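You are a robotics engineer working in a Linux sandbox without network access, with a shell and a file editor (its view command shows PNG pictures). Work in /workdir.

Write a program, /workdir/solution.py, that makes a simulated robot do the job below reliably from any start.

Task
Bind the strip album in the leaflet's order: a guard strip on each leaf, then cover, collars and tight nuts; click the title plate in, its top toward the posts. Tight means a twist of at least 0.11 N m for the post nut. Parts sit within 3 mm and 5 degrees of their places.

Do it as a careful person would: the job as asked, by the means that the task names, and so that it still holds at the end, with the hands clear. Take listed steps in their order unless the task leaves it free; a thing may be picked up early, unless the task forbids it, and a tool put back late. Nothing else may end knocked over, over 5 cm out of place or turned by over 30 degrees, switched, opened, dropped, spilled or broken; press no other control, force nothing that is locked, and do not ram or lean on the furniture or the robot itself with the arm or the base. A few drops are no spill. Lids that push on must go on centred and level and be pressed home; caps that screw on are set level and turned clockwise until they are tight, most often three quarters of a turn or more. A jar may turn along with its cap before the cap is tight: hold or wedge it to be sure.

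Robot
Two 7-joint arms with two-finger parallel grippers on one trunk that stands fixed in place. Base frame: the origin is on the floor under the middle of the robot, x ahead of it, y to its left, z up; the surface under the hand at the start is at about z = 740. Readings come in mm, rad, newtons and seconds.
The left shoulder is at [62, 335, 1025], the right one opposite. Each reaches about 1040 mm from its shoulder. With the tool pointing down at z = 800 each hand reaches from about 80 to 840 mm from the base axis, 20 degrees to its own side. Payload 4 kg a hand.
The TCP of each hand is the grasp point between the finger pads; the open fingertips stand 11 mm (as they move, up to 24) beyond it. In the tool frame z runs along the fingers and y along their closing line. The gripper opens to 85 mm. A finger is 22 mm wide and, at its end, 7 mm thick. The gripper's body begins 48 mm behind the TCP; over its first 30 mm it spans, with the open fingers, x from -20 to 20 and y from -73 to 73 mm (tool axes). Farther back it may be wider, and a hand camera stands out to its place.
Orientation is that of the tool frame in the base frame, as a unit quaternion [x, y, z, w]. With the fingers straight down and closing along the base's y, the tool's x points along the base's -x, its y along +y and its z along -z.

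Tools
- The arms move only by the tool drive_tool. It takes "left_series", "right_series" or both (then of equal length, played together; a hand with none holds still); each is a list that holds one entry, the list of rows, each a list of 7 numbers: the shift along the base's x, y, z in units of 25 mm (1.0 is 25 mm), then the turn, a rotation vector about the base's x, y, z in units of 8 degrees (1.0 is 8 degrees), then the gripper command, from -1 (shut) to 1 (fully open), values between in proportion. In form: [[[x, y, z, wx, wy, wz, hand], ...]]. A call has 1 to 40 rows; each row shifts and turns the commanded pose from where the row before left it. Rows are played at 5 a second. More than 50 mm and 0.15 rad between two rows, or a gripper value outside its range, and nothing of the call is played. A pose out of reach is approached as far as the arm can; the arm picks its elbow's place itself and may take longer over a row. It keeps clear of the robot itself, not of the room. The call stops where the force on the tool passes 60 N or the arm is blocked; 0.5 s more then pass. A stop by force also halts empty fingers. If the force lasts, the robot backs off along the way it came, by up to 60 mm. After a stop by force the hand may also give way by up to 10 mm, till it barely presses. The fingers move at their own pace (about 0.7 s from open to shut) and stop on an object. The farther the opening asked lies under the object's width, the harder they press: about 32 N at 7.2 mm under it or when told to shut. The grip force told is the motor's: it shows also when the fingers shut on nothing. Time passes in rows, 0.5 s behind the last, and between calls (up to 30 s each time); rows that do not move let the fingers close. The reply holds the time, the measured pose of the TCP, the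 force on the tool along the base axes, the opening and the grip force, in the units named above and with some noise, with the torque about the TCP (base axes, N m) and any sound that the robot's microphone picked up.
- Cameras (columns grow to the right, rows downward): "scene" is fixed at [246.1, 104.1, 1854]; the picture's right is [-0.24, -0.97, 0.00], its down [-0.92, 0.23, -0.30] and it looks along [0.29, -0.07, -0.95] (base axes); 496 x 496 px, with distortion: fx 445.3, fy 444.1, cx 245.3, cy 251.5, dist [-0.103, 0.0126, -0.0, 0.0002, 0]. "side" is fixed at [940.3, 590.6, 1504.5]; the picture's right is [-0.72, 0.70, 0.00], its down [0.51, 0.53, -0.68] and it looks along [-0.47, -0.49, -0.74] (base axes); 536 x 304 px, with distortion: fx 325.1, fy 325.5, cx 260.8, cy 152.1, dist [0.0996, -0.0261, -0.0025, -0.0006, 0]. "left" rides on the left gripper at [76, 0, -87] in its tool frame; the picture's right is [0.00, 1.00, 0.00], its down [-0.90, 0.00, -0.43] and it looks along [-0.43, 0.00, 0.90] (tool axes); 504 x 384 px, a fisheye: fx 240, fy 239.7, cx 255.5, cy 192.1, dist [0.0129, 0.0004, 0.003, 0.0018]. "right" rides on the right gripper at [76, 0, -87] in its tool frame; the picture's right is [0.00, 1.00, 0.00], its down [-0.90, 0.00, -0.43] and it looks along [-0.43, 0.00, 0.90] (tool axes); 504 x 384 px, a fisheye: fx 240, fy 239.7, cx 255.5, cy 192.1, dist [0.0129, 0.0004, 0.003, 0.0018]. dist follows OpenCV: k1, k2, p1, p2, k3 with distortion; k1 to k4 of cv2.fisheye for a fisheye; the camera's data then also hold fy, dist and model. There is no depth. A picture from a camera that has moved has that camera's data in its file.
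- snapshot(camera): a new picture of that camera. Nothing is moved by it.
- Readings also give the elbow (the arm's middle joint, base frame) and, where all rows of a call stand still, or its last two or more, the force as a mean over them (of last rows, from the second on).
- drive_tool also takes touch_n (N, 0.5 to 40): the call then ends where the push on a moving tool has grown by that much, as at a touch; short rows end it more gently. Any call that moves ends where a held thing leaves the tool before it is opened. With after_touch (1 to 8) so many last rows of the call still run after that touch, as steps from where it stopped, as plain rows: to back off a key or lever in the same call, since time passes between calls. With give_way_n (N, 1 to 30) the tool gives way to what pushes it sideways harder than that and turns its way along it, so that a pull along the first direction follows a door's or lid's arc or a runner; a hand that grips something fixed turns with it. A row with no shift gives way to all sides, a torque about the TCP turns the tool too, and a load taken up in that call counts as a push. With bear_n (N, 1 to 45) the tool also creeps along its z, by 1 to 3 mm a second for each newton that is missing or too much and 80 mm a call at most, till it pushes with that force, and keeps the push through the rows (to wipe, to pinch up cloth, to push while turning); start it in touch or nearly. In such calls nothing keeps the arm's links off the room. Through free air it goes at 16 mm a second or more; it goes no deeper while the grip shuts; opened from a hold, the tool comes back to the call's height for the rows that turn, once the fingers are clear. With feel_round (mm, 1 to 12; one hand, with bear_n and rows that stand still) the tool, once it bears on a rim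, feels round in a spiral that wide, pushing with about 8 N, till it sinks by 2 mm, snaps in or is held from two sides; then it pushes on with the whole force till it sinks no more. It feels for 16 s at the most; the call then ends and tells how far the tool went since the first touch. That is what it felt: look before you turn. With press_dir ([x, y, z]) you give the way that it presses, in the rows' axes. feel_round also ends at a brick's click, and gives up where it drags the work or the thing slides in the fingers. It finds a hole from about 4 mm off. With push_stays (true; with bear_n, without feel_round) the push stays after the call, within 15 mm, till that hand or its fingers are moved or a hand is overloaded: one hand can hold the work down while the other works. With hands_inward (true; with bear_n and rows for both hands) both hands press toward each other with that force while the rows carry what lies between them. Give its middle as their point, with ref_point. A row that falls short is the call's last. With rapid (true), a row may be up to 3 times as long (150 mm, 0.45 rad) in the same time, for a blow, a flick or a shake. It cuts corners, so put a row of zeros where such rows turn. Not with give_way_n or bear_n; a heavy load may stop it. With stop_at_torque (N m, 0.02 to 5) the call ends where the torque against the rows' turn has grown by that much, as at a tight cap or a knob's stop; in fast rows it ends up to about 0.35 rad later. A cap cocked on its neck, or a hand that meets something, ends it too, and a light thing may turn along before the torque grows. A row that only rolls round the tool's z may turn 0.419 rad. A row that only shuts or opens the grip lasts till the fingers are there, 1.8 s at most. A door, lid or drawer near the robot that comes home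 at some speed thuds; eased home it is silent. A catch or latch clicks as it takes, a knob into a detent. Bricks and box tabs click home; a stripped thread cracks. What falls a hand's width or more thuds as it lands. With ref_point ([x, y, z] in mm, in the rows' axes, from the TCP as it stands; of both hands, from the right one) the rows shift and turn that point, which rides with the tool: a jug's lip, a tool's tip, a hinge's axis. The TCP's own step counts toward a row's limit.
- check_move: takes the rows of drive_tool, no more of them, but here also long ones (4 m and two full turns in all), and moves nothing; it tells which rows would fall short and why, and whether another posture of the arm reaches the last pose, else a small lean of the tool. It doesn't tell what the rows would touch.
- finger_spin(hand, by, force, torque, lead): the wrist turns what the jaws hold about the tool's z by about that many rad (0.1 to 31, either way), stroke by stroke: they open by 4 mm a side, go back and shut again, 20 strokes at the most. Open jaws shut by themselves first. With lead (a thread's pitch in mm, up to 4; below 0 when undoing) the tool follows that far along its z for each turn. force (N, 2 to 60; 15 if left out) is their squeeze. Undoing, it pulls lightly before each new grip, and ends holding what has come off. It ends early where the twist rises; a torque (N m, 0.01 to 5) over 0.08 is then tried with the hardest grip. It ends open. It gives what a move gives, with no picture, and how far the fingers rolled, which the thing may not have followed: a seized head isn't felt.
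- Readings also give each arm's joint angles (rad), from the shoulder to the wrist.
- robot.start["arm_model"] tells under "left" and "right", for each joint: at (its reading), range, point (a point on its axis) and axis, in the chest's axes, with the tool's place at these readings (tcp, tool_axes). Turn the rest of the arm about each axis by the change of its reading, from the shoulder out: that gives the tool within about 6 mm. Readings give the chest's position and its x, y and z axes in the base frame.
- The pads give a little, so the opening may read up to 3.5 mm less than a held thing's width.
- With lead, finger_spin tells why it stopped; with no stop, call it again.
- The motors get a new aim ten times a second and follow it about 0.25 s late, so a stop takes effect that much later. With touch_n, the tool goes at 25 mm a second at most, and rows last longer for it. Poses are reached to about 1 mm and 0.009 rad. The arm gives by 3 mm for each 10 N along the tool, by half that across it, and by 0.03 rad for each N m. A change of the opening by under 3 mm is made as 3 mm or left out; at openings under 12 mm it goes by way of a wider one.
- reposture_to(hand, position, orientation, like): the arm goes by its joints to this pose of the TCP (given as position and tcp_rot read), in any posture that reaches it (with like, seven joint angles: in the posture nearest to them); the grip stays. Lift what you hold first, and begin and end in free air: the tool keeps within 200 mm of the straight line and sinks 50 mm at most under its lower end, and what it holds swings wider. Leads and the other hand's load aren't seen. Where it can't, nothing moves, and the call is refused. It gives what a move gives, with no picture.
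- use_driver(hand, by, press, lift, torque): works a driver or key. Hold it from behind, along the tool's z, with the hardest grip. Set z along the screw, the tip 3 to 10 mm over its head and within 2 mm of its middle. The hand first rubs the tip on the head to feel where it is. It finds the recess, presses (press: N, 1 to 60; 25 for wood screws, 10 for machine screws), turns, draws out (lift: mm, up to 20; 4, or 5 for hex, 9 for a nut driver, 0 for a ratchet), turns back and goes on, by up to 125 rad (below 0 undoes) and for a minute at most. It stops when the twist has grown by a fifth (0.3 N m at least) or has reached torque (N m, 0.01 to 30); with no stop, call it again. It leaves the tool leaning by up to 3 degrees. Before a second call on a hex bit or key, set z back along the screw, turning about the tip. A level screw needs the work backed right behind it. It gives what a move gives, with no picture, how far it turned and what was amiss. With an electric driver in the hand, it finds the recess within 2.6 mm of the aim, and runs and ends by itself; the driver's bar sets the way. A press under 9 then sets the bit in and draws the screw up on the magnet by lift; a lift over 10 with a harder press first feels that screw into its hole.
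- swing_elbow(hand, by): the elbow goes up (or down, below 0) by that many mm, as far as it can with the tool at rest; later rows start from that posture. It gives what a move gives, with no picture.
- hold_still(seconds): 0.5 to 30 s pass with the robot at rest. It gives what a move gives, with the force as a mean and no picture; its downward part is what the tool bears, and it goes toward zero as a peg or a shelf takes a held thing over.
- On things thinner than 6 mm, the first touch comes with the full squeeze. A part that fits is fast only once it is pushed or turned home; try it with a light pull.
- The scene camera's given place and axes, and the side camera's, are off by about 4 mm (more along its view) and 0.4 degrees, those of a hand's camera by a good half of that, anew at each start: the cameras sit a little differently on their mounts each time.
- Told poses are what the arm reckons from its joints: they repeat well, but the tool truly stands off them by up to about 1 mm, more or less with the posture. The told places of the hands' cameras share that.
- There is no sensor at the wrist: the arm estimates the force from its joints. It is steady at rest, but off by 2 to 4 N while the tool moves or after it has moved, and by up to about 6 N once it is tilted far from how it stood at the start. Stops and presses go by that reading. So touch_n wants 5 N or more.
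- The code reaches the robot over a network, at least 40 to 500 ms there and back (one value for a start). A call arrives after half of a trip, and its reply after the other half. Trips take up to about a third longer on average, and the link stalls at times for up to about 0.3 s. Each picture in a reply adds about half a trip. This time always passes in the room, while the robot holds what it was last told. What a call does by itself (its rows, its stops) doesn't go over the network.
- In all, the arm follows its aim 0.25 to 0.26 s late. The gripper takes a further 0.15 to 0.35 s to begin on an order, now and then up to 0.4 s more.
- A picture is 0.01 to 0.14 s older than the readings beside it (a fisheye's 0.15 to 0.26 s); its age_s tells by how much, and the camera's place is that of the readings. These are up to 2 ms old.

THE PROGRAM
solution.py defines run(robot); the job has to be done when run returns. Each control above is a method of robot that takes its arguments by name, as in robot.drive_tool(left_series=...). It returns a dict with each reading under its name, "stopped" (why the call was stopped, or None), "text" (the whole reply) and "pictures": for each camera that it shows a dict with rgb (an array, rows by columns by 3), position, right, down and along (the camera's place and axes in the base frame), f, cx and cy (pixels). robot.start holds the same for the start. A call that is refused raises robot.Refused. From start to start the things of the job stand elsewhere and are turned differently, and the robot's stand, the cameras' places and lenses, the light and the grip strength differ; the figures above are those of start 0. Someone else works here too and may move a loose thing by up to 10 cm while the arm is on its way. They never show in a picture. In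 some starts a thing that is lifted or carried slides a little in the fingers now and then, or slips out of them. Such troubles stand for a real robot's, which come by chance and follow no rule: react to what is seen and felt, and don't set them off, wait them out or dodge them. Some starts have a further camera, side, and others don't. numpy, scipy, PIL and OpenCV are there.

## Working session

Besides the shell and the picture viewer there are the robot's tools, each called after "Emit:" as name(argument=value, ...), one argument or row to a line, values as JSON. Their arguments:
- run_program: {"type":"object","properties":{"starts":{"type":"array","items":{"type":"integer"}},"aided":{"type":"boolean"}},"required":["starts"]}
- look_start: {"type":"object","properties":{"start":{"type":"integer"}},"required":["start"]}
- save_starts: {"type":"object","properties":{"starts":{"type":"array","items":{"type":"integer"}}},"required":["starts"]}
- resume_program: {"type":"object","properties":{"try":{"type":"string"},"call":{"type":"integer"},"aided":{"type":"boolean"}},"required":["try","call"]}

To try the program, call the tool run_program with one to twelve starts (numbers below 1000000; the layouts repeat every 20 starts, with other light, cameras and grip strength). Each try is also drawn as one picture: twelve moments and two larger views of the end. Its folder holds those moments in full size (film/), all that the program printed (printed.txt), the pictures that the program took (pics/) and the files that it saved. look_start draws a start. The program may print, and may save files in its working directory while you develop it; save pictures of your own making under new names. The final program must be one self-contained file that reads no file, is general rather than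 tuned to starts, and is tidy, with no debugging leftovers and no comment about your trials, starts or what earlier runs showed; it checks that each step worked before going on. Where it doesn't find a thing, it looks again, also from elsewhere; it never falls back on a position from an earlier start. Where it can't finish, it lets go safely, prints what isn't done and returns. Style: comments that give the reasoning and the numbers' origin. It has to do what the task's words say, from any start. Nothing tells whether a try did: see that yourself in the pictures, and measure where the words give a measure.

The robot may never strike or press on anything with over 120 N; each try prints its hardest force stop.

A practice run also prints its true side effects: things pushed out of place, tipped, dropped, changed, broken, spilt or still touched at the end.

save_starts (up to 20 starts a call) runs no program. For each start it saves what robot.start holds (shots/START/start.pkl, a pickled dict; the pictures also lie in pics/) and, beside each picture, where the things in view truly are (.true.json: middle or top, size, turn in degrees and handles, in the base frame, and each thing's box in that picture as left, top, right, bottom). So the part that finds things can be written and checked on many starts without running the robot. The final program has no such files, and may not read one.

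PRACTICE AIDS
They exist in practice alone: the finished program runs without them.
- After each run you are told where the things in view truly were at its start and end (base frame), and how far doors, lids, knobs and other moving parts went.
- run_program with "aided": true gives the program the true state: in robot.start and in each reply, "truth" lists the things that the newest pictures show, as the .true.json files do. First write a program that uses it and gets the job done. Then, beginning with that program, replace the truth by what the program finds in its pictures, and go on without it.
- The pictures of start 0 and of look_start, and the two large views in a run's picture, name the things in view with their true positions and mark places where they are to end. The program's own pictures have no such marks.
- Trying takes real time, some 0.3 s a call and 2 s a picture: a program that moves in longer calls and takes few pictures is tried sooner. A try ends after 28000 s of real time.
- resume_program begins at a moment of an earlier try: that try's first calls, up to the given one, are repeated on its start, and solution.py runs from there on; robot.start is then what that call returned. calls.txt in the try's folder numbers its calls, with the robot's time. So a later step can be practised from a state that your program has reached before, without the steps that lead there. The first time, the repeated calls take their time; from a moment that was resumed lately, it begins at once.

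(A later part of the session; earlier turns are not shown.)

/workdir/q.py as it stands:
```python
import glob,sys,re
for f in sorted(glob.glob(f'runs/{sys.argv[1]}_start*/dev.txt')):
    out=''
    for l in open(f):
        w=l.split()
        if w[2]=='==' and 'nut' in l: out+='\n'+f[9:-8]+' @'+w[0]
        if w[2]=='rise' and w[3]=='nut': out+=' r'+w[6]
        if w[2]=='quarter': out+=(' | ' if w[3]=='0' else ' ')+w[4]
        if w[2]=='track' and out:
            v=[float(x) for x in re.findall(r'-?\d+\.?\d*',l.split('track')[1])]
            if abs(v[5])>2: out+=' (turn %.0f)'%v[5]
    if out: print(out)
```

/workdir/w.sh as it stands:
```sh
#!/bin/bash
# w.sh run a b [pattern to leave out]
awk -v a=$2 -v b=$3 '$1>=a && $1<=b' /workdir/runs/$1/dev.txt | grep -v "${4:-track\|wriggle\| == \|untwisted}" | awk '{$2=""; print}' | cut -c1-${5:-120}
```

Emit:
run_program(
  starts=[212,213,214,215,216,217,218,219,231,220,221,222],
)

```text
start 212: the program ran to its end; ended at 1473 s after 622 calls; force stops 0; side effects: none; picture: runs/039_start212/film.png
truly, at the start (base frame, mm): album back board middle [697.0, -24.0, 773.0], turned -71.0 degrees; yellow album leaf middle [690.0, -203.0, 753.0], turned -86.0 degrees; guard strip middle [554.0, 379.0, 752.0], turned -104.0 degrees; blue album leaf middle [543.0, 165.0, 753.0], turned -90.0 degrees; guard strip middle [598.0, 368.0, 752.0], turned -104.0 degrees; red album leaf middle [603.0, -208.0, 753.0], turned -86.0 degrees; guard strip middle [641.0, 357.0, 752.0], turned -104.0 degrees; green album leaf middle [717.0, 165.0, 753.0], turned -90.0 degrees; guard strip middle [685.0, 347.0, 752.0], turned -104.0 degrees; orange album leaf middle [516.0, -214.0, 753.0], turned -86.0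 degrees; guard strip middle [729.0, 336.0, 752.0], turned -104.0 degrees; purple album leaf middle [630.0, 165.0, 753.0], turned -90.0 degrees; guard strip middle [772.0, 325.0, 752.0], turned -104.0 degrees; album cover middle [788.0, -379.0, 753.0], turned -81.0 degrees; post collar middle [783.0, 164.0, 743.0], turned -177.0 degrees; post collar middle [467.0, 61.0, 743.0], turned -139.0 degrees
truly, at the end (base frame, mm): album back board middle [659.0, -9.0, 773.0], turned -99.0 degrees; yellow album leaf middle [659.0, -8.0, 751.0], turned -99.0 degrees; guard strip middle [679.0, -12.0, 758.0], turned 81.0 degrees; blue album leaf middle [659.0, -10.0, 757.0], turned -99.0 degrees; guard strip middle [679.0, -12.0, 752.0], turned 81.0 degrees; red album leaf middle [660.0, -9.0, 763.0], turned -99.0 degrees; guard strip middle [679.0, -12.0, 764.0], turned 81.0 degrees; green album leaf middle [660.0, -9.0, 769.0], turned -99.0 degrees; guard strip middle [679.0, -12.0, 770.0], turned 81.0 degrees; orange album leaf middle [659.0, -9.0, 775.0], turned -99.0 degrees; guard strip middle [679.0, -12.0, 776.0], turned 81.0 degrees; purple album leaf middle [659.0, -8.0, 781.0], turned -99.0 degrees; guard strip middle [679.0, -12.0, 782.0], turned 81.0 degrees; album cover middle [659.0, -10.0, 788.0], turned -99.0 degrees; post collar middle [671.0, -61.0, 794.0], turned 129.0 degrees; post collar middle [687.0, 37.0, 794.0], turned -86.0 degrees
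Once more: the blue leaf is not in the fingers.
DONE

start 213: the program ran to its end; ended at 1291 s after 539 calls; force stops 0; side effects: none; picture: runs/039_start213/film.png
truly, at the start (base frame, mm): album back board middle [589.0, 38.0, 773.0], turned -83.0 degrees; yellow album leaf middle [672.0, -163.0, 753.0], turned -93.0 degrees; guard strip middle [421.0, 377.0, 752.0], turned -90.0 degrees; blue album leaf middle [460.0, 198.0, 753.0], turned -85.0 degrees; guard strip middle [466.0, 376.0, 752.0], turned -90.0 degrees; red album leaf middle [585.0, -159.0, 753.0], turned -93.0 degrees; guard strip middle [511.0, 376.0, 752.0], turned -90.0 degrees; green album leaf middle [634.0, 213.0, 753.0], turned -85.0 degrees; guard strip middle [556.0, 376.0, 752.0], turned -90.0 degrees; orange album leaf middle [498.0, -155.0, 753.0], turned -93.0 degrees; guard strip middle [601.0, 376.0, 752.0], turned -90.0 degrees; purple album leaf middle [547.0, 205.0, 753.0], turned -85.0 degrees; guard strip middle [646.0, 376.0, 752.0], turned -90.0 degrees; album cover middle [711.0, -356.0, 753.0], turned -93.0 degrees; post collar middle [409.0, -3.0, 743.0], turned -115.0 degrees; post collar middle [428.0, -293.0, 743.0], turned -72.0 degrees
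truly, at the end (base frame, mm): album back board middle [592.0, 36.0, 773.0], turned -88.0 degrees; yellow album leaf middle [592.0, 36.0, 751.0], turned -88.0 degrees; guard strip middle [611.0, 37.0, 752.0], turned -88.0 degrees; blue album leaf middle [591.0, 36.0, 757.0], turned -88.0 degrees; guard strip middle [611.0, 37.0, 764.0], turned -88.0 degrees; red album leaf middle [592.0, 36.0, 763.0], turned -88.0 degrees; guard strip middle [612.0, 37.0, 758.0], turned -88.0 degrees; green album leaf middle [592.0, 36.0, 769.0], turned -87.0 degrees; guard strip middle [612.0, 37.0, 770.0], turned -88.0 degrees; orange album leaf middle [592.0, 36.0, 775.0], turned -87.0 degrees; guard strip middle [612.0, 37.0, 776.0], turned -87.0 degrees; purple album leaf middle [592.0, 36.0, 781.0], turned -87.0 degrees; guard strip middle [612.0, 37.0, 782.0], turned -87.0 degrees; album cover middle [592.0, 36.0, 788.0], turned -87.0 degrees; post collar middle [609.0, 87.0, 794.0], turned -161.0 degrees; post collar middle [614.0, -13.0, 794.0], turned -72.0 degrees
DONE

start 214: the program ran to its end; ended at 1101 s after 561 calls; force stops 0; side effects: none; picture: runs/039_start214/film.png
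truly, at the start (base frame, mm): album back board middle [526.0, 11.0, 773.0], turned -152.0 degrees; yellow album leaf middle [567.0, -155.0, 753.0], turned -90.0 degrees; guard strip middle [424.0, 415.0, 752.0], turned -92.0 degrees; blue album leaf middle [398.0, 214.0, 753.0], turned -87.0 degrees; guard strip middle [469.0, 413.0, 752.0], turned -92.0 degrees; red album leaf middle [480.0, -155.0, 753.0], turned -90.0 degrees; guard strip middle [514.0, 411.0, 752.0], turned -92.0 degrees; green album leaf middle [572.0, 222.0, 753.0], turned -87.0 degrees; guard strip middle [559.0, 409.0, 752.0], turned -92.0 degrees; orange album leaf middle [393.0, -155.0, 753.0], turned -90.0 degrees; guard strip middle [604.0, 407.0, 752.0], turned -92.0 degrees; purple album leaf middle [485.0, 218.0, 753.0], turned -87.0 degrees; guard strip middle [649.0, 405.0, 752.0], turned -92.0 degrees; album cover middle [487.0, -375.0, 753.0], turned -115.0 degrees; post collar middle [605.0, -267.0, 743.0], turned -36.0 degrees; post collar middle [401.0, 42.0, 743.0], turned 10.0 degrees
truly, at the end (base frame, mm): album back board middle [519.0, 22.0, 773.0], turned -168.0 degrees; yellow album leaf middle [519.0, 22.0, 751.0], turned -168.0 degrees; guard strip middle [523.0, 3.0, 770.0], turned 12.0 degrees; blue album leaf middle [519.0, 22.0, 757.0], turned -168.0 degrees; guard strip middle [523.0, 3.0, 752.0], turned 12.0 degrees; red album leaf middle [519.0, 23.0, 763.0], turned -168.0 degrees; guard strip middle [524.0, 3.0, 764.0], turned 12.0 degrees; green album leaf middle [519.0, 23.0, 769.0], turned -168.0 degrees; guard strip middle [523.0, 3.0, 776.0], turned 12.0 degrees; orange album leaf middle [519.0, 23.0, 775.0], turned -168.0 degrees; guard strip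 middle [523.0, 3.0, 758.0], turned 12.0 degrees; purple album leaf middle [520.0, 22.0, 781.0], turned -168.0 degrees; guard strip middle [524.0, 3.0, 782.0], turned 12.0 degrees; album cover middle [520.0, 23.0, 788.0], turned -168.0 degrees; post collar middle [475.0, -7.0, 794.0], turned -13.0 degrees; post collar middle [572.0, 13.0, 794.0], turned 7.0 degrees
DONE

start 215: the program ran to its end; ended at 1342 s after 626 calls; force stops 0; side effects: none; picture: runs/039_start215/film.png
truly, at the start (base frame, mm): album back board middle [622.0, 49.0, 773.0], turned -88.0 degrees; yellow album leaf middle [710.0, -133.0, 753.0], turned -87.0 degrees; guard strip middle [612.0, 412.0, 752.0], turned -95.0 degrees; blue album leaf middle [513.0, 209.0, 753.0], turned -84.0 degrees; guard strip middle [657.0, 408.0, 752.0], turned -95.0 degrees; red album leaf middle [623.0, -138.0, 753.0], turned -87.0 degrees; guard strip middle [701.0, 404.0, 752.0], turned -95.0 degrees; green album leaf middle [686.0, 228.0, 753.0], turned -84.0 degrees; guard strip middle [746.0, 400.0, 752.0], turned -95.0 degrees; orange album leaf middle [536.0, -143.0, 753.0], turned -87.0 degrees; guard strip middle [791.0, 395.0, 752.0], turned -95.0 degrees; purple album leaf middle [599.0, 219.0, 753.0], turned -84.0 degrees; guard strip middle [836.0, 391.0, 752.0], turned -95.0 degrees; album cover middle [581.0, -344.0, 753.0], turned -58.0 degrees; post collar middle [451.0, -254.0, 743.0], turned -130.0 degrees; post collar middle [729.0, -7.0, 743.0], turned -159.0 degrees
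truly, at the end (base frame, mm): album back board middle [621.0, 54.0, 773.0], turned -91.0 degrees; yellow album leaf middle [621.0, 55.0, 751.0], turned -91.0 degrees; guard strip middle [641.0, 54.0, 752.0], turned 89.0 degrees; blue album leaf middle [622.0, 54.0, 757.0], turned -91.0 degrees; guard strip middle [641.0, 54.0, 758.0], turned 89.0 degrees; red album leaf middle [621.0, 54.0, 763.0], turned -91.0 degrees; guard strip middle [641.0, 54.0, 764.0], turned 89.0 degrees; green album leaf middle [621.0, 54.0, 769.0], turned -91.0 degrees; guard strip middle [641.0, 54.0, 770.0], turned 89.0 degrees; orange album leaf middle [621.0, 54.0, 775.0], turned -91.0 degrees; guard strip middle [641.0, 54.0, 776.0], turned 89.0 degrees; purple album leaf middle [621.0, 54.0, 781.0], turned -91.0 degrees; guard strip middle [641.0, 54.0, 782.0], turned 89.0 degrees; album cover middle [621.0, 54.0, 788.0], turned -91.0 degrees; post collar middle [640.0, 4.0, 794.0], turned -152.0 degrees; post collar middle [642.0, 103.0, 794.0], turned -144.0 degrees
Once more: the orange leaf is not in the fingers.
Once more: the orange leaf is not in the fingers.
Once more: the orange leaf is not in the fingers.
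Once more: the nut has shifted in the fingers.
Once more: the nut has shifted in the fingers.
DONE

start 216: the program ran to its end; ended at 1090 s after 546 calls; force stops 0; side effects: none; picture: runs/039_start216/film.png
truly, at the start (base frame, mm): album back board middle [578.0, -69.0, 773.0], turned -97.0 degrees; yellow album leaf middle [675.0, -265.0, 753.0], turned -99.0 degrees; guard strip middle [436.0, 287.0, 752.0], turned -87.0 degrees; blue album leaf middle [464.0, 101.0, 753.0], turned -90.0 degrees; guard strip middle [481.0, 289.0, 752.0], turned -87.0 degrees; red album leaf middle [589.0, -253.0, 753.0], turned -99.0 degrees; guard strip middle [526.0, 291.0, 752.0], turned -87.0 degrees; green album leaf middle [638.0, 100.0, 753.0], turned -90.0 degrees; guard strip middle [571.0, 294.0, 752.0], turned -87.0 degrees; orange album leaf middle [503.0, -240.0, 753.0], turned -99.0 degrees; guard strip middle [616.0, 296.0, 752.0], turned -87.0 degrees; purple album leaf middle [551.0, 100.0, 753.0], turned -90.0 degrees; guard strip middle [661.0, 298.0, 752.0], turned -87.0 degrees; album cover middle [614.0, -459.0, 753.0], turned -102.0 degrees; post collar middle [504.0, -110.0, 743.0], turned 1.0 degrees; post collar middle [420.0, -163.0, 743.0], turned -19.0 degrees
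truly, at the end (base frame, mm): album back board middle [579.0, -67.0, 773.0], turned -98.0 degrees; yellow album leaf middle [580.0, -67.0, 751.0], turned -98.0 degrees; guard strip middle [599.0, -70.0, 770.0], turned -98.0 degrees; blue album leaf middle [580.0, -67.0, 757.0], turned -98.0 degrees; guard strip middle [599.0, -69.0, 752.0], turned -98.0 degrees; red album leaf middle [579.0, -67.0, 763.0], turned -98.0 degrees; guard strip middle [599.0, -69.0, 776.0], turned -98.0 degrees; green album leaf middle [580.0, -67.0, 769.0], turned -98.0 degrees; guard strip middle [599.0, -70.0, 758.0], turned -98.0 degrees; orange album leaf middle [579.0, -67.0, 775.0], turned -98.0 degrees; guard strip middle [599.0, -69.0, 764.0], turned -98.0 degrees; purple album leaf middle [580.0, -67.0, 781.0], turned -98.0 degrees; guard strip middle [599.0, -69.0, 782.0], turned -98.0 degrees; album cover middle [580.0, -67.0, 788.0], turned -98.0 degrees; post collar middle [606.0, -20.0, 794.0], turned -6.0 degrees; post collar middle [593.0, -120.0, 794.0], turned -54.0 degrees
DONE

start 217: the program ran to its end; ended at 1400 s after 603 calls; force stops 0; side effects: none; picture: runs/039_start217/film.png
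truly, at the start (base frame, mm): album back board middle [594.0, -68.0, 773.0], turned -97.0 degrees; yellow album leaf middle [611.0, -262.0, 753.0], turned -82.0 degrees; guard strip middle [515.0, 319.0, 752.0], turned -95.0 degrees; blue album leaf middle [495.0, 130.0, 753.0], turned -90.0 degrees; guard strip middle [560.0, 315.0, 752.0], turned -95.0 degrees; red album leaf middle [525.0, -274.0, 753.0], turned -82.0 degrees; guard strip middle [605.0, 312.0, 752.0], turned -95.0 degrees; green album leaf middle [669.0, 130.0, 753.0], turned -90.0 degrees; guard strip middle [649.0, 308.0, 752.0], turned -95.0 degrees; orange album leaf middle [439.0, -286.0, 753.0], turned -82.0 degrees; guard strip middle [694.0, 304.0, 752.0], turned -95.0 degrees; purple album leaf middle [582.0, 130.0, 753.0], turned -90.0 degrees; guard strip middle [739.0, 301.0, 752.0], turned -95.0 degrees; album cover middle [664.0, -443.0, 753.0], turned -72.0 degrees; post collar middle [454.0, -74.0, 743.0], turned 50.0 degrees; post collar middle [688.0, -312.0, 743.0], turned 58.0 degrees
truly, at the end (base frame, mm): album back board middle [577.0, -53.0, 773.0], turned -125.0 degrees; yellow album leaf middle [577.0, -53.0, 751.0], turned -126.0 degrees; guard strip middle [593.0, -65.0, 752.0], turned 54.0 degrees; blue album leaf middle [576.0, -54.0, 757.0], turned -126.0 degrees; guard strip middle [592.0, -65.0, 764.0], turned 55.0 degrees; red album leaf middle [576.0, -53.0, 763.0], turned -125.0 degrees; guard strip middle [592.0, -65.0, 770.0], turned 55.0 degrees; green album leaf middle [576.0, -54.0, 769.0], turned -125.0 degrees; guard strip middle [592.0, -65.0, 758.0], turned 54.0 degrees; orange album leaf middle [576.0, -53.0, 775.0], turned -125.0 degrees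; guard strip middle [592.0, -65.0, 776.0], turned 55.0 degrees; purple album leaf middle [576.0, -54.0, 781.0], turned -125.0 degrees; album cover middle [576.0, -54.0, 788.0], turned -125.0 degrees; post collar middle [564.0, -106.0, 794.0], turned -28.0 degrees; title plate middle [569.0, -49.0, 792.0], turned -125.0 degrees; post nut middle [622.0, -24.0, 804.0], turned 1.0 degrees
Once more: the title plate is not in the fingers.
DONE

start 218: the program ran to its end; ended at 1207 s after 589 calls; force stops 0; side effects: none; picture: runs/039_start218/film.png
truly, at the start (base frame, mm): album back board middle [410.0, -40.0, 773.0], turned -170.0 degrees; yellow album leaf middle [597.0, -263.0, 753.0], turned -96.0 degrees; guard strip middle [456.0, 263.0, 752.0], turned -81.0 degrees; blue album leaf middle [370.0, 104.0, 753.0], turned -93.0 degrees; guard strip middle [500.0, 270.0, 752.0], turned -81.0 degrees; red album leaf middle [511.0, -254.0, 753.0], turned -96.0 degrees; guard strip middle [544.0, 277.0, 752.0], turned -81.0 degrees; green album leaf middle [544.0, 95.0, 753.0], turned -93.0 degrees; guard strip middle [589.0, 284.0, 752.0], turned -81.0 degrees; orange album leaf middle [424.0, -245.0, 753.0], turned -96.0 degrees; guard strip middle [633.0, 292.0, 752.0], turned -81.0 degrees; purple album leaf middle [457.0, 99.0, 753.0], turned -93.0 degrees; guard strip middle [678.0, 299.0, 752.0], turned -81.0 degrees; album cover middle [482.0, -425.0, 753.0], turned -65.0 degrees; post collar middle [405.0, -124.0, 743.0], turned 20.0 degrees; post collar middle [298.0, 32.0, 743.0], turned -132.0 degrees
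truly, at the end (base frame, mm): album back board middle [444.0, -25.0, 773.0], turned 138.0 degrees; yellow album leaf middle [443.0, -25.0, 751.0], turned 138.0 degrees; guard strip middle [430.0, -40.0, 752.0], turned 138.0 degrees; blue album leaf middle [443.0, -25.0, 757.0], turned 138.0 degrees; guard strip middle [431.0, -40.0, 764.0], turned 138.0 degrees; red album leaf middle [444.0, -25.0, 763.0], turned 138.0 degrees; guard strip middle [431.0, -40.0, 770.0], turned 138.0 degrees; green album leaf middle [444.0, -25.0, 769.0], turned 138.0 degrees; guard strip middle [430.0, -40.0, 758.0], turned 138.0 degrees; orange album leaf middle [444.0, -25.0, 775.0], turned 138.0 degrees; guard strip middle [431.0, -40.0, 776.0], turned 138.0 degrees; purple album leaf middle [444.0, -25.0, 781.0], turned 138.0 degrees; guard strip middle [431.0, -40.0, 782.0], turned 138.0 degrees; album cover middle [444.0, -25.0, 788.0], turned 138.0 degrees; post collar middle [394.0, -7.0, 794.0], turned -4.0 degrees; post collar middle [468.0, -73.0, 794.0], turned 144.0 degrees
DONE

start 219: the program ran to its end; ended at 1105 s after 550 calls; force stops 0; side effects: none; picture: runs/039_start219/film.png
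truly, at the start (base frame, mm): album back board middle [475.0, -78.0, 773.0], turned -39.0 degrees; yellow album leaf middle [597.0, -267.0, 753.0], turned -92.0 degrees; guard strip middle [360.0, 315.0, 752.0], turned -91.0 degrees; blue album leaf middle [330.0, 123.0, 753.0], turned -97.0 degrees; guard strip middle [405.0, 314.0, 752.0], turned -91.0 degrees; red album leaf middle [510.0, -263.0, 753.0], turned -92.0 degrees; guard strip middle [450.0, 313.0, 752.0], turned -91.0 degrees; green album leaf middle [503.0, 103.0, 753.0], turned -97.0 degrees; guard strip middle [495.0, 312.0, 752.0], turned -91.0 degrees; orange album leaf middle [423.0, -260.0, 753.0], turned -92.0 degrees; guard strip middle [540.0, 312.0, 752.0], turned -91.0 degrees; purple album leaf middle [416.0, 113.0, 753.0], turned -97.0 degrees; guard strip middle [585.0, 311.0, 752.0], turned -91.0 degrees; album cover middle [556.0, -448.0, 753.0], turned -123.0 degrees; post collar middle [317.0, -108.0, 743.0], turned -24.0 degrees; post collar middle [305.0, -21.0, 743.0], turned 32.0 degrees
truly, at the end (base frame, mm): album back board middle [479.0, -83.0, 773.0], turned -41.0 degrees; yellow album leaf middle [479.0, -84.0, 751.0], turned -41.0 degrees; guard strip middle [493.0, -69.0, 782.0], turned -42.0 degrees; blue album leaf middle [480.0, -83.0, 757.0], turned -41.0 degrees; guard strip middle [493.0, -68.0, 758.0], turned -41.0 degrees; red album leaf middle [480.0, -84.0, 763.0], turned -42.0 degrees; guard strip middle [492.0, -69.0, 752.0], turned -41.0 degrees; green album leaf middle [479.0, -84.0, 769.0], turned -42.0 degrees; guard strip middle [493.0, -69.0, 764.0], turned -42.0 degrees; orange album leaf middle [479.0, -84.0, 775.0], turned -42.0 degrees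; guard strip middle [493.0, -69.0, 770.0], turned -42.0 degrees; purple album leaf middle [480.0, -84.0, 781.0], turned -42.0 degrees; guard strip middle [493.0, -69.0, 776.0], turned -42.0 degrees; album cover middle [480.0, -83.0, 788.0], turned -42.0 degrees; post collar middle [455.0, -36.0, 794.0], turned -33.0 degrees; post collar middle [530.0, -102.0, 794.0], turned -8.0 degrees
DONE

start 231: the program ran to its end; ended at 2722 s after 1149 calls; force stops 0; side effects: none; picture: runs/039_start231/film.png
truly, at the start (base frame, mm): album back board middle [403.0, 18.0, 773.0], turned 92.0 degrees; yellow album leaf middle [616.0, -152.0, 753.0], turned -90.0 degrees; guard strip middle [466.0, 400.0, 752.0], turned -94.0 degrees; blue album leaf middle [440.0, 229.0, 753.0], turned -93.0 degrees; guard strip middle [511.0, 397.0, 752.0], turned -94.0 degrees; red album leaf middle [529.0, -152.0, 753.0], turned -90.0 degrees; guard strip middle [556.0, 394.0, 752.0], turned -94.0 degrees; green album leaf middle [613.0, 220.0, 753.0], turned -93.0 degrees; guard strip middle [601.0, 391.0, 752.0], turned -94.0 degrees; orange album leaf middle [442.0, -153.0, 753.0], turned -90.0 degrees; guard strip middle [646.0, 388.0, 752.0], turned -94.0 degrees; purple album leaf middle [527.0, 225.0, 753.0], turned -93.0 degrees; guard strip middle [690.0, 385.0, 752.0], turned -94.0 degrees; album cover middle [466.0, -360.0, 753.0], turned -104.0 degrees; post collar middle [537.0, 90.0, 743.0], turned 97.0 degrees; post collar middle [615.0, 80.0, 743.0], turned -99.0 degrees
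truly, at the end (base frame, mm): album back board middle [384.0, 15.0, 773.0], turned 76.0 degrees; yellow album leaf middle [384.0, 16.0, 751.0], turned 76.0 degrees; guard strip middle [365.0, 20.0, 752.0], turned -104.0 degrees; blue album leaf middle [384.0, 16.0, 757.0], turned 76.0 degrees; guard strip middle [365.0, 20.0, 758.0], turned -104.0 degrees; red album leaf middle [384.0, 15.0, 763.0], turned 76.0 degrees; guard strip middle [366.0, 20.0, 764.0], turned -104.0 degrees; green album leaf middle [384.0, 16.0, 769.0], turned 76.0 degrees; guard strip middle [365.0, 20.0, 770.0], turned -104.0 degrees; orange album leaf middle [385.0, 15.0, 775.0], turned 76.0 degrees; guard strip middle [365.0, 20.0, 776.0], turned -104.0 degrees; purple album leaf middle [385.0, 15.0, 781.0], turned 76.0 degrees; guard strip middle [365.0, 20.0, 782.0], turned -104.0 degrees; album cover middle [385.0, 15.0, 788.0], turned 76.0 degrees; post collar middle [377.0, 68.0, 794.0], turned 116.0 degrees; post collar middle [353.0, -28.0, 794.0], turned -96.0 degrees
Once more: the green leaf is not in the fingers.
Once more: the title plate stays on the rim of its recess.
Once more: no nut is to be seen within reach.
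Once more: no nut is to be seen within reach.
Once more: no nut is to be seen within reach.
Once more: no nut is to be seen within reach.
Once more: no nut is to be seen within reach.
Once more: no nut is to be seen within reach.
Once more: no nut is to be seen within reach.
Once more: no nut is to be seen within reach.
Once more: no nut is to be seen within reach.
Once more: no nut is to be seen within reach.
Once more: no nut is to be seen within reach.
Stopped: no nut is to be seen within reach. Not done: nut.

start 220: the program ran to its end; ended at 1124 s after 556 calls; force stops 0; side effects: none; picture: runs/039_start220/film.png
truly, at the start (base frame, mm): album back board middle [584.0, -1.0, 773.0], turned -173.0 degrees; yellow album leaf middle [595.0, -171.0, 753.0], turned -75.0 degrees; guard strip middle [416.0, 369.0, 752.0], turned -90.0 degrees; blue album leaf middle [431.0, 165.0, 753.0], turned -97.0 degrees; guard strip middle [461.0, 369.0, 752.0], turned -90.0 degrees; red album leaf middle [511.0, -193.0, 753.0], turned -75.0 degrees; guard strip middle [506.0, 368.0, 752.0], turned -90.0 degrees; green album leaf middle [604.0, 143.0, 753.0], turned -97.0 degrees; guard strip middle [551.0, 368.0, 752.0], turned -90.0 degrees; orange album leaf middle [427.0, -216.0, 753.0], turned -75.0 degrees; guard strip middle [596.0, 368.0, 752.0], turned -90.0 degrees; purple album leaf middle [517.0, 154.0, 753.0], turned -97.0 degrees; guard strip middle [641.0, 368.0, 752.0], turned -90.0 degrees; album cover middle [483.0, -409.0, 753.0], turned -117.0 degrees; post collar middle [682.0, -136.0, 743.0], turned 67.0 degrees; post collar middle [674.0, 176.0, 743.0], turned -48.0 degrees
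truly, at the end (base frame, mm): album back board middle [585.0, 10.0, 773.0], turned 168.0 degrees; yellow album leaf middle [585.0, 9.0, 751.0], turned 168.0 degrees; guard strip middle [580.0, -9.0, 758.0], turned 168.0 degrees; blue album leaf middle [584.0, 10.0, 757.0], turned 168.0 degrees; guard strip middle [580.0, -9.0, 752.0], turned 168.0 degrees; red album leaf middle [585.0, 10.0, 763.0], turned 167.0 degrees; guard strip middle [580.0, -9.0, 764.0], turned 167.0 degrees; green album leaf middle [584.0, 10.0, 769.0], turned 167.0 degrees; guard strip middle [580.0, -9.0, 770.0], turned 167.0 degrees; orange album leaf middle [585.0, 10.0, 775.0], turned 168.0 degrees; guard strip middle [580.0, -10.0, 776.0], turned 168.0 degrees; purple album leaf middle [585.0, 10.0, 781.0], turned 168.0 degrees; guard strip middle [581.0, -10.0, 782.0], turned 168.0 degrees; album cover middle [585.0, 10.0, 788.0], turned 168.0 degrees; post collar middle [532.0, 1.0, 794.0], turned 119.0 degrees; post collar middle [629.0, -20.0, 794.0], turned -137.0 degrees
DONE

start 221: the program ran to its end; ended at 1196 s after 550 calls; force stops 0; side effects: none; picture: runs/039_start221/film.png
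truly, at the start (base frame, mm): album back board middle [490.0, -70.0, 773.0], turned -119.0 degrees; yellow album leaf middle [684.0, -258.0, 753.0], turned -89.0 degrees; guard strip middle [449.0, 303.0, 752.0], turned -90.0 degrees; blue album leaf middle [502.0, 124.0, 753.0], turned -103.0 degrees; guard strip middle [494.0, 303.0, 752.0], turned -90.0 degrees; red album leaf middle [597.0, -260.0, 753.0], turned -89.0 degrees; guard strip middle [539.0, 303.0, 752.0], turned -90.0 degrees; green album leaf middle [671.0, 83.0, 753.0], turned -103.0 degrees; guard strip middle [584.0, 303.0, 752.0], turned -90.0 degrees; orange album leaf middle [510.0, -262.0, 753.0], turned -89.0 degrees; guard strip middle [629.0, 303.0, 752.0], turned -90.0 degrees; purple album leaf middle [586.0, 104.0, 753.0], turned -103.0 degrees; guard strip middle [674.0, 303.0, 752.0], turned -90.0 degrees; album cover middle [498.0, -459.0, 753.0], turned -105.0 degrees; post collar middle [353.0, 279.0, 743.0], turned -127.0 degrees; post collar middle [639.0, -25.0, 743.0], turned -99.0 degrees
truly, at the end (base frame, mm): album back board middle [490.0, -69.0, 773.0], turned -120.0 degrees; yellow album leaf middle [490.0, -69.0, 751.0], turned -120.0 degrees; guard strip middle [507.0, -78.0, 758.0], turned -120.0 degrees; blue album leaf middle [490.0, -68.0, 757.0], turned -120.0 degrees; guard strip middle [507.0, -79.0, 752.0], turned -120.0 degrees; red album leaf middle [490.0, -69.0, 763.0], turned -120.0 degrees; guard strip middle [507.0, -79.0, 770.0], turned -120.0 degrees; green album leaf middle [490.0, -69.0, 769.0], turned -120.0 degrees; guard strip middle [507.0, -79.0, 776.0], turned -120.0 degrees; orange album leaf middle [490.0, -69.0, 775.0], turned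 -120.0 degrees; guard strip middle [507.0, -79.0, 764.0], turned -120.0 degrees; purple album leaf middle [489.0, -69.0, 781.0], turned -120.0 degrees; guard strip middle [507.0, -79.0, 782.0], turned -120.0 degrees; album cover middle [489.0, -69.0, 788.0], turned -120.0 degrees; post collar middle [532.0, -36.0, 794.0], turned -86.0 degrees; post collar middle [483.0, -122.0, 794.0], turned -178.0 degrees
DONE

start 222: the program ran to its end; ended at 1131 s after 537 calls; force stops 0; side effects: none; picture: runs/039_start222/film.png
truly, at the start (base frame, mm): album back board middle [576.0, -25.0, 773.0], turned 178.0 degrees; yellow album leaf middle [593.0, -153.0, 753.0], turned -89.0 degrees; guard strip middle [410.0, 420.0, 752.0], turned -87.0 degrees; blue album leaf middle [483.0, 124.0, 753.0], turned -91.0 degrees; guard strip middle [455.0, 422.0, 752.0], turned -87.0 degrees; red album leaf middle [506.0, -155.0, 753.0], turned -89.0 degrees; guard strip middle [500.0, 425.0, 752.0], turned -87.0 degrees; green album leaf middle [657.0, 122.0, 753.0], turned -91.0 degrees; guard strip middle [545.0, 427.0, 752.0], turned -87.0 degrees; orange album leaf middle [419.0, -156.0, 753.0], turned -89.0 degrees; guard strip middle [590.0, 429.0, 752.0], turned -87.0 degrees; purple album leaf middle [570.0, 123.0, 753.0], turned -91.0 degrees; guard strip middle [634.0, 431.0, 752.0], turned -87.0 degrees; album cover middle [563.0, -373.0, 753.0], turned -78.0 degrees; post collar middle [449.0, 284.0, 743.0], turned 10.0 degrees; post collar middle [470.0, 5.0, 743.0], turned 28.0 degrees
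truly, at the end (base frame, mm): album back board middle [573.0, -26.0, 773.0], turned 176.0 degrees; yellow album leaf middle [572.0, -25.0, 751.0], turned 176.0 degrees; guard strip middle [571.0, -45.0, 764.0], turned 176.0 degrees; blue album leaf middle [572.0, -25.0, 757.0], turned 176.0 degrees; guard strip middle [571.0, -45.0, 776.0], turned 176.0 degrees; red album leaf middle [572.0, -25.0, 763.0], turned 176.0 degrees; guard strip middle [571.0, -45.0, 770.0], turned 176.0 degrees; green album leaf middle [572.0, -25.0, 769.0], turned 176.0 degrees; guard strip middle [571.0, -45.0, 752.0], turned 176.0 degrees; orange album leaf middle [572.0, -25.0, 775.0], turned 176.0 degrees; guard strip middle [571.0, -45.0, 758.0], turned 176.0 degrees; purple album leaf middle [572.0, -26.0, 781.0], turned 176.0 degrees; guard strip middle [571.0, -45.0, 782.0], turned 176.0 degrees; album cover middle [572.0, -26.0, 788.0], turned 176.0 degrees; post collar middle [522.0, -42.0, 794.0], turned -84.0 degrees; post collar middle [621.0, -50.0, 794.0], turned -40.0 degrees
DONE
```

```bash
cd /workdir && grep "TROUBLE\|FAILED\|DONE\|turned\|STOPPED" runs/039_*/dev.txt | cut -c1-220; python q.py 039
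```

```text
runs/039_start212/dev.txt:106 280s TROUBLE the blue leaf is not in the fingers
runs/039_start212/dev.txt:620 1462s DONE
runs/039_start213/dev.txt:537 1279s DONE
runs/039_start214/dev.txt:559 1091s DONE
runs/039_start215/dev.txt:216 444s TROUBLE the orange leaf is not in the fingers
runs/039_start215/dev.txt:225 460s TROUBLE the orange leaf is not in the fingers
runs/039_start215/dev.txt:234 474s TROUBLE the orange leaf is not in the fingers
runs/039_start215/dev.txt:461 895s TROUBLE the nut has shifted in the fingers
runs/039_start215/dev.txt:476 928s TROUBLE the nut has shifted in the fingers
runs/039_start215/dev.txt:624 1331s DONE
runs/039_start216/dev.txt:544 1081s DONE
runs/039_start217/dev.txt:333 741s TROUBLE the title plate is not in the fingers
runs/039_start217/dev.txt:601 1388s DONE
runs/039_start218/dev.txt:587 1197s DONE
runs/039_start219/dev.txt:547 1094s DONE
runs/039_start220/dev.txt:553 1112s DONE
runs/039_start221/dev.txt:548 1186s DONE
runs/039_start222/dev.txt:535 1121s DONE
runs/039_start231/dev.txt:174 408s TROUBLE the green leaf is not in the fingers
runs/039_start231/dev.txt:366 795s TROUBLE the title plate stays on the rim of its recess
runs/039_start231/dev.txt:584 1288s TROUBLE no nut is to be seen within reach
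runs/039_start231/dev.txt:634 1419s TROUBLE no nut is to be seen within reach
runs/039_start231/dev.txt:685 1553s TROUBLE no nut is to be seen within reach
runs/039_start231/dev.txt:737 1689s TROUBLE no nut is to be seen within reach
runs/039_start231/dev.txt:792 1823s TROUBLE no nut is to be seen within reach
runs/039_start231/dev.txt:842 1949s TROUBLE no nut is to be seen within reach
runs/039_start231/dev.txt:894 2073s TROUBLE no nut is to be seen within reach
runs/039_start231/dev.txt:943 2194s TROUBLE no nut is to be seen within reach
runs/039_start231/dev.txt:989 2313s TROUBLE no nut is to be seen within reach
runs/039_start231/dev.txt:1039 2446s TROUBLE no nut is to be seen within reach
runs/039_start231/dev.txt:1095 2580s TROUBLE no nut is to be seen within reach
runs/039_start231/dev.txt:1147 2715s STOPPED no nut is to be seen within reach

start212 @451 r4.8 | 0.1 0.4 0.3 0.3 | 0.3 0.2 0.3 1.5 | 3.1 (turn -15) r0.8
start212 @524 r5.2 | 0.4 0.2 0.4 0.3 | 0.2 0.2 0.5 0.2 | 0.1 r1.6 | 2.3 r1.3 | 3.5 (turn -7) r1.1

start213 @393 r5.5 | 0.3 0.3 0.1 0.2 | 0.4 0.2 0.2 2.2 | 4.4 r-0.1
start213 @466 r5.2 | 0.5 0.1 0.1 0.4 | 0.2 0.3 0.2 1.3 | 3.6 (turn -4) r-0.1

start214 @410 r5.4 | 0.9 0.3 0.5 0.4 | 0.6 0.0 0.6 2.0 | 3.8 (turn -14) r1.1
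start214 @484 r3.9 | 1.7 | 0.4 0.4 0.4 0.3 | 0.6 0.4 1.4 3.3 r0.1

start215 @448
start215 @461
start215 @476 r3.0 | 0.2 0.4 0.3 0.5 | 0.3 0.6 0.3 1.1 | 4.1 r-1.0
start215 @551 r4.4 | 0.3 0.3 0.3 0.3 | 0.0 0.1 0.4 0.8 | 4.0 r-0.0

start216 @399 r4.8 | 0.2 0.3 0.3 0.1 | 0.2 0.2 0.3 2.3 | 3.7 r-0.1
start216 @470 r4.0 | 0.3 0.2 0.2 0.3 | 0.1 0.1 0.4 2.4 | 4.1 r0.4

start217 @446 r4.6 | 0.0 0.0 0.1 0.4 | 0.1 0.1 0.4 1.9 | 3.9 (turn -2) r0.6
start217 @518 r4.1 | -0.1 0.1 0.2 0.2 | 0.1 0.2 0.2 0.7 | 2.0 r0.2

start218 @417 r4.9 | 0.8 0.4 0.3 0.3 | 0.2 0.3 0.4 2.1 | 3.6 (turn -14) r0.2
start218 @488 r4.4 | 0.4 0.1 -0.1 0.3 | -0.2 0.2 0.2 1.4 | 1.4 r1.5

start219 @403 r4.4 | 1.9 | 0.6 0.4 0.5 0.2 | 0.4 0.0 1.5 3.2 (turn -2) r0.2
start219 @473 r4.8 r8.4 | 1.5 0.1 0.3 0.4 | 0.4 0.4 0.3 1.8 | 4.7 r0.9

start220 @405 r4.2 | 0.7 0.3 0.4 0.2 | 0.4 0.4 0.3 2.2 | 4.6 r-0.5
start220 @477 r4.7 | 0.5 0.3 0.1 0.3 | 0.3 0.4 0.3 1.4 | 3.0 (turn -18) r2.9

start221 @401 r3.7 | 3.2 | 1.8 | 0.4 0.4 0.5 0.4 | 0.4 1.5 3.4 (turn -2) r-0.5
start221 @476 r4.7 | 0.9 0.5 0.2 0.2 | 0.1 0.3 0.3 1.6 | 4.8 r0.0

start222 @394 r4.8 | 0.2 0.1 0.4 0.0 | 0.2 0.1 0.2 0.8 | 3.5 (turn -2) r0.6
start222 @465 r4.0 | 0.2 0.2 0.0 0.2 | 0.2 0.4 0.2 1.3 | 3.3 r0.5

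start231 @455 r5.6 | 1.5 0.2 0.2 0.2 | 0.3 0.3 0.3 2.0 | 3.1 (turn -16) r0.0
start231 @527
start231 @584
start231 @634
start231 @685
start231 @737
start231 @792
start231 @842
start231 @894
start231 @943
start231 @989
start231 @1039
start231 @1095
```

```bash
cd /workdir && grep "survey nut" runs/039_start231/dev.txt | head -5 | cut -c1-260; ./w.sh 039_start231 450 640 "wriggle\| == \|untwisted\|quarter" 200 | cut -c1-200
```

```text
17 42s survey nut [(0.89, '[532.5 22.5 740.0 y-0.0 t0.0]'), (0.67, '[375.0 -372.5 740.0 y-0.0 t0.0]'), (0.55, '[597.5 -227.5 740.0 y-0.0 t0.0]'), (0.47, '[837.5 95.0 740.0 y-0.0 t0.0]')]
411 878s survey nut [(0.82, '[532.5 22.5 740.0 y-0.0 t0.0]'), (0.59, '[860.0 117.5 740.0 y-0.0 t0.0]'), (0.54, '[897.5 127.5 740.0 y-0.0 t0.0]'), (0.45, '[842.5 95.0 740.0 y-0.0 t0.0]')]
550 1193s survey nut [(0.83, '[332.5 35.0 740.0 y-0.0 t0.0]'), (0.81, '[332.5 67.5 740.0 y-0.0 t0.0]'), (0.7, '[890.0 155.0 740.0 y-0.0 t0.0]')]
579 1268s survey nut [(0.93, '[350.0 60.0 740.0 y-0.0 t0.0]'), (0.66, '[885.0 102.5 740.0 y-0.0 t0.0]'), (0.6, '[350.0 105.0 740.0 y-0.0 t0.0]')]
600 1323s survey nut [(0.93, '[355.0 80.0 740.0 y-0.0 t0.0]'), (0.57, '[860.0 117.5 740.0 y-0.0 t0.0]'), (0.56, '[897.5 127.5 740.0 y-0.0 t0.0]')]
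450  feel left [-0.1 0.0 1.1 -0.1 -0.1 -0.1] False
452  astray left [ 0.6 -0.7 1.7 -0. -0. -0.1]
455  measure cover [400.9 19.0 783.7 y91.7 t0.0] 1.0 147
455  track [0.2 -0.0 -0.3 0.0 0.0 0.4] posts [0.4 0.2 -0.0 0.0 0.0 -0.1] 0.94 71
455  rise collar [0.0 0.3 0.2 0.0 0.0 0.0] 0.9
455  plan left [532.5 22.5 764.6 y150.0 t0.0] [0.0 0.0 24.6 0.0 0.0 150.0] -0.1 31.0
457  measure nut [535.7 23.3 740.0 y-0.0 t0.0] 0.92 40
457  plan left [535.7 23.3 764.6 y150.0 t0.0] [0.0 0.0 24.6 0.0 0.0 150.0] -1.1 31.0
459  measure nut [535.7 23.8 740.0 y-0.0 t0.0] 0.9 40
459  agree [535.7 23.8 740.0 y-0.0 t0.0] 0.5
459  plan left [535.7 23.8 764.6 y150.0 t0.0] [0.0 0.0 24.6 0.0 0.0 150.0] -1.1 31.0
461  feel left [0.4 0.1 -0.1 0.1 -0.2 -0.0] False
462  grip left nut 20.7 [-0.5 -0.0 -24.6 0.0 0.0 0.0]
465  load [0.6 -0.0 0.0 0.0 0.0 -0.0] 0.92 20.7
465  measure cover [400.0 19.2 784.0 y91.7 t0.0] 0.96 146
465  track [-0.2 0.6 -0.0 0.0 0.0 0.0] posts [0.5 -0.5 -0.0 0.0 0.0 -0.0] 0.71 28
467  load [-0.9 0.1 -0.0 0.0 0.0 0.0] 1.0 20.7
469  feel left [-0.1 0.1 9.5 0.1 -0.0 0.1] True
476  measure cover [400.5 19.2 784.3 y92.0 t0.0] 1.0 145
476  track [-0.6 -0.1 0.2 0.0 0.0 0.3] posts [0.4 0.2 -0.1 0.0 0.0 -0.2] 0.89 63
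476  rise nut [-0.1 0.2 5.6 0.0 0.0 0.0] 0.9
478  feel left [0.2 -0.0 0.5 -0.0 -0.2 0.1] False
508  astray left [-0.1 -0.3 -1.6 -0. -0.2 0.1]
518  astray left [ 0.4 0.9 2.5 -0.1 0.3 0.5]
527  measure cover [384.6 14.8 784.3 y75.6 t0.0] 0.76 167
527  track [-4.2 15.9 0.3 0.0 0.0 -16.2] posts [0.2 0.6 0.0 0.0 0.0 -0.2] 0.96 51
527  rise nut [0.0 0.0 0.0 0.0 0.0 0.0] 0.8
533  around nut [(0.19, '[875.0 175.0 740.0 y-0.0 t0.0]'), (0.1, '[413.9 30.7 791.0 y75.4 t0.0]'), (0.02, '[882.5 210.0 740.0 y-0.0 t0.0]'), (-0.87, '[384.0 -54.5 791.0 y75.4 t0.0]')]
550  survey nut [(0.83, '[332.5 35.0 740.0 y-0.0 t0.0]'), (0.81, '[332.5 67.5 740.0 y-0.0 t0.0]'), (0.7, '[890.0 155.0 740.0 y-0.0 t0.0]')]
550  plan right [332.5 35.0 764.6 y-15.0 t0.0] [0.0 0.0 24.6 0.0 0.0 -15.0] 5.3 31.0
552  measure nut [321.7 65.3 750.0 y-0.0 t0.0] 0.48 40
558  around nut [(0.58, '[349.1 82.7 740.0 y-0.0 t0.0]'), (0.45, '[394.1 -22.3 740.0 y-0.0 t0.0]'), (0.34, '[362.1 70.0 791.0 y75.4 t0.0]'), (0.13, '[359.1 -61.0 791.0 y75.4 t0.0]')]
558  plan right [349.1 82.7 764.6 y-30.0 t0.0] [0.0 0.0 24.6 0.0 0.0 -30.0] 10.3 31.0
560  measure nut [326.6 67.3 740.0 y-0.0 t0.0] 0.38 40
560  plan left [394.1 -22.3 764.6 y165.0 t0.0] [0.0 0.0 24.6 0.0 0.0 165.0] 144.7 31.0
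563  measure nut [375.6 -1.1 740.0 y-0.0 t0.0] 0.35 40
579  survey nut [(0.93, '[350.0 60.0 740.0 y-0.0 t0.0]'), (0.66, '[885.0 102.5 740.0 y-0.0 t0.0]'), (0.6, '[350.0 105.0 740.0 y-0.0 t0.0]')]
579  plan right [350.0 60.0 764.6 y-15.0 t0.0] [0.0 0.0 24.6 0.0 0.0 -15.0] 32.5 31.0
581  measure nut [383.3 69.3 791.1 y-0.0 t0.0] 0.78 37
581  plan left [350.0 105.0 764.6 y120.0 t0.0] [0.0 0.0 24.6 0.0 0.0 120.0] 0.8 31.0
584  measure nut [375.8 71.5 750.0 y-0.0 t0.0] 0.45 40
584  TROUBLE no nut is to be seen within reach
600  survey nut [(0.93, '[355.0 80.0 740.0 y-0.0 t0.0]'), (0.57, '[860.0 117.5 740.0 y-0.0 t0.0]'), (0.56, '[897.5 127.5 740.0 y-0.0 t0.0]')]
600  plan right [355.0 80.0 764.6 y-30.0 t0.0] [0.0 0.0 24.6 0.0 0.0 -30.0] 29.8 31.0
602  measure nut [382.8 67.2 791.1 y-0.0 t0.0] 0.7 40
608  around nut [(0.58, '[349.1 80.2 740.0 y-0.0 t0.0]'), (0.48, '[394.1 -22.3 740.0 y-0.0 t0.0]'), (0.34, '[362.1 70.0 791.0 y75.4 t0.0]'), (0.18, '[356.7 -60.3 791.0 y75.4 t0.0]')]
608  plan right [349.1 80.2 764.6 y-15.0 t0.0] [0.0 0.0 24.6 0.0 0.0 -15.0] 12.9 31.0
610  measure nut [327.1 65.5 740.0 y-0.0 t0.0] 0.42 40
610  plan left [394.1 -22.3 764.6 y165.0 t0.0] [0.0 0.0 24.6 0.0 0.0 165.0] 144.7 31.0
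613  measure nut [375.6 -1.1 740.0 y-0.0 t0.0] 0.4 40
629  survey nut [(0.8, '[332.5 35.0 740.0 y-0.0 t0.0]'), (0.79, '[332.5 67.5 740.0 y-0.0 t0.0]'), (0.7, '[890.0 155.0 740.0 y-0.0 t0.0]')]
629  plan right [332.5 35.0 764.6 y-15.0 t0.0] [0.0 0.0 24.6 0.0 0.0 -15.0] 5.3 31.0
631  measure nut [321.9 65.9 750.0 y-0.0 t0.0] 0.42 40
631  plan left [332.5 67.5 764.6 y165.0 t0.0] [0.0 0.0 24.6 0.0 0.0 165.0] -0.1 31.0
634  measure nut [330.0 66.2 750.0 y-0.0 t0.0] 0.48 40
634  TROUBLE no nut is to be seen within reach
```

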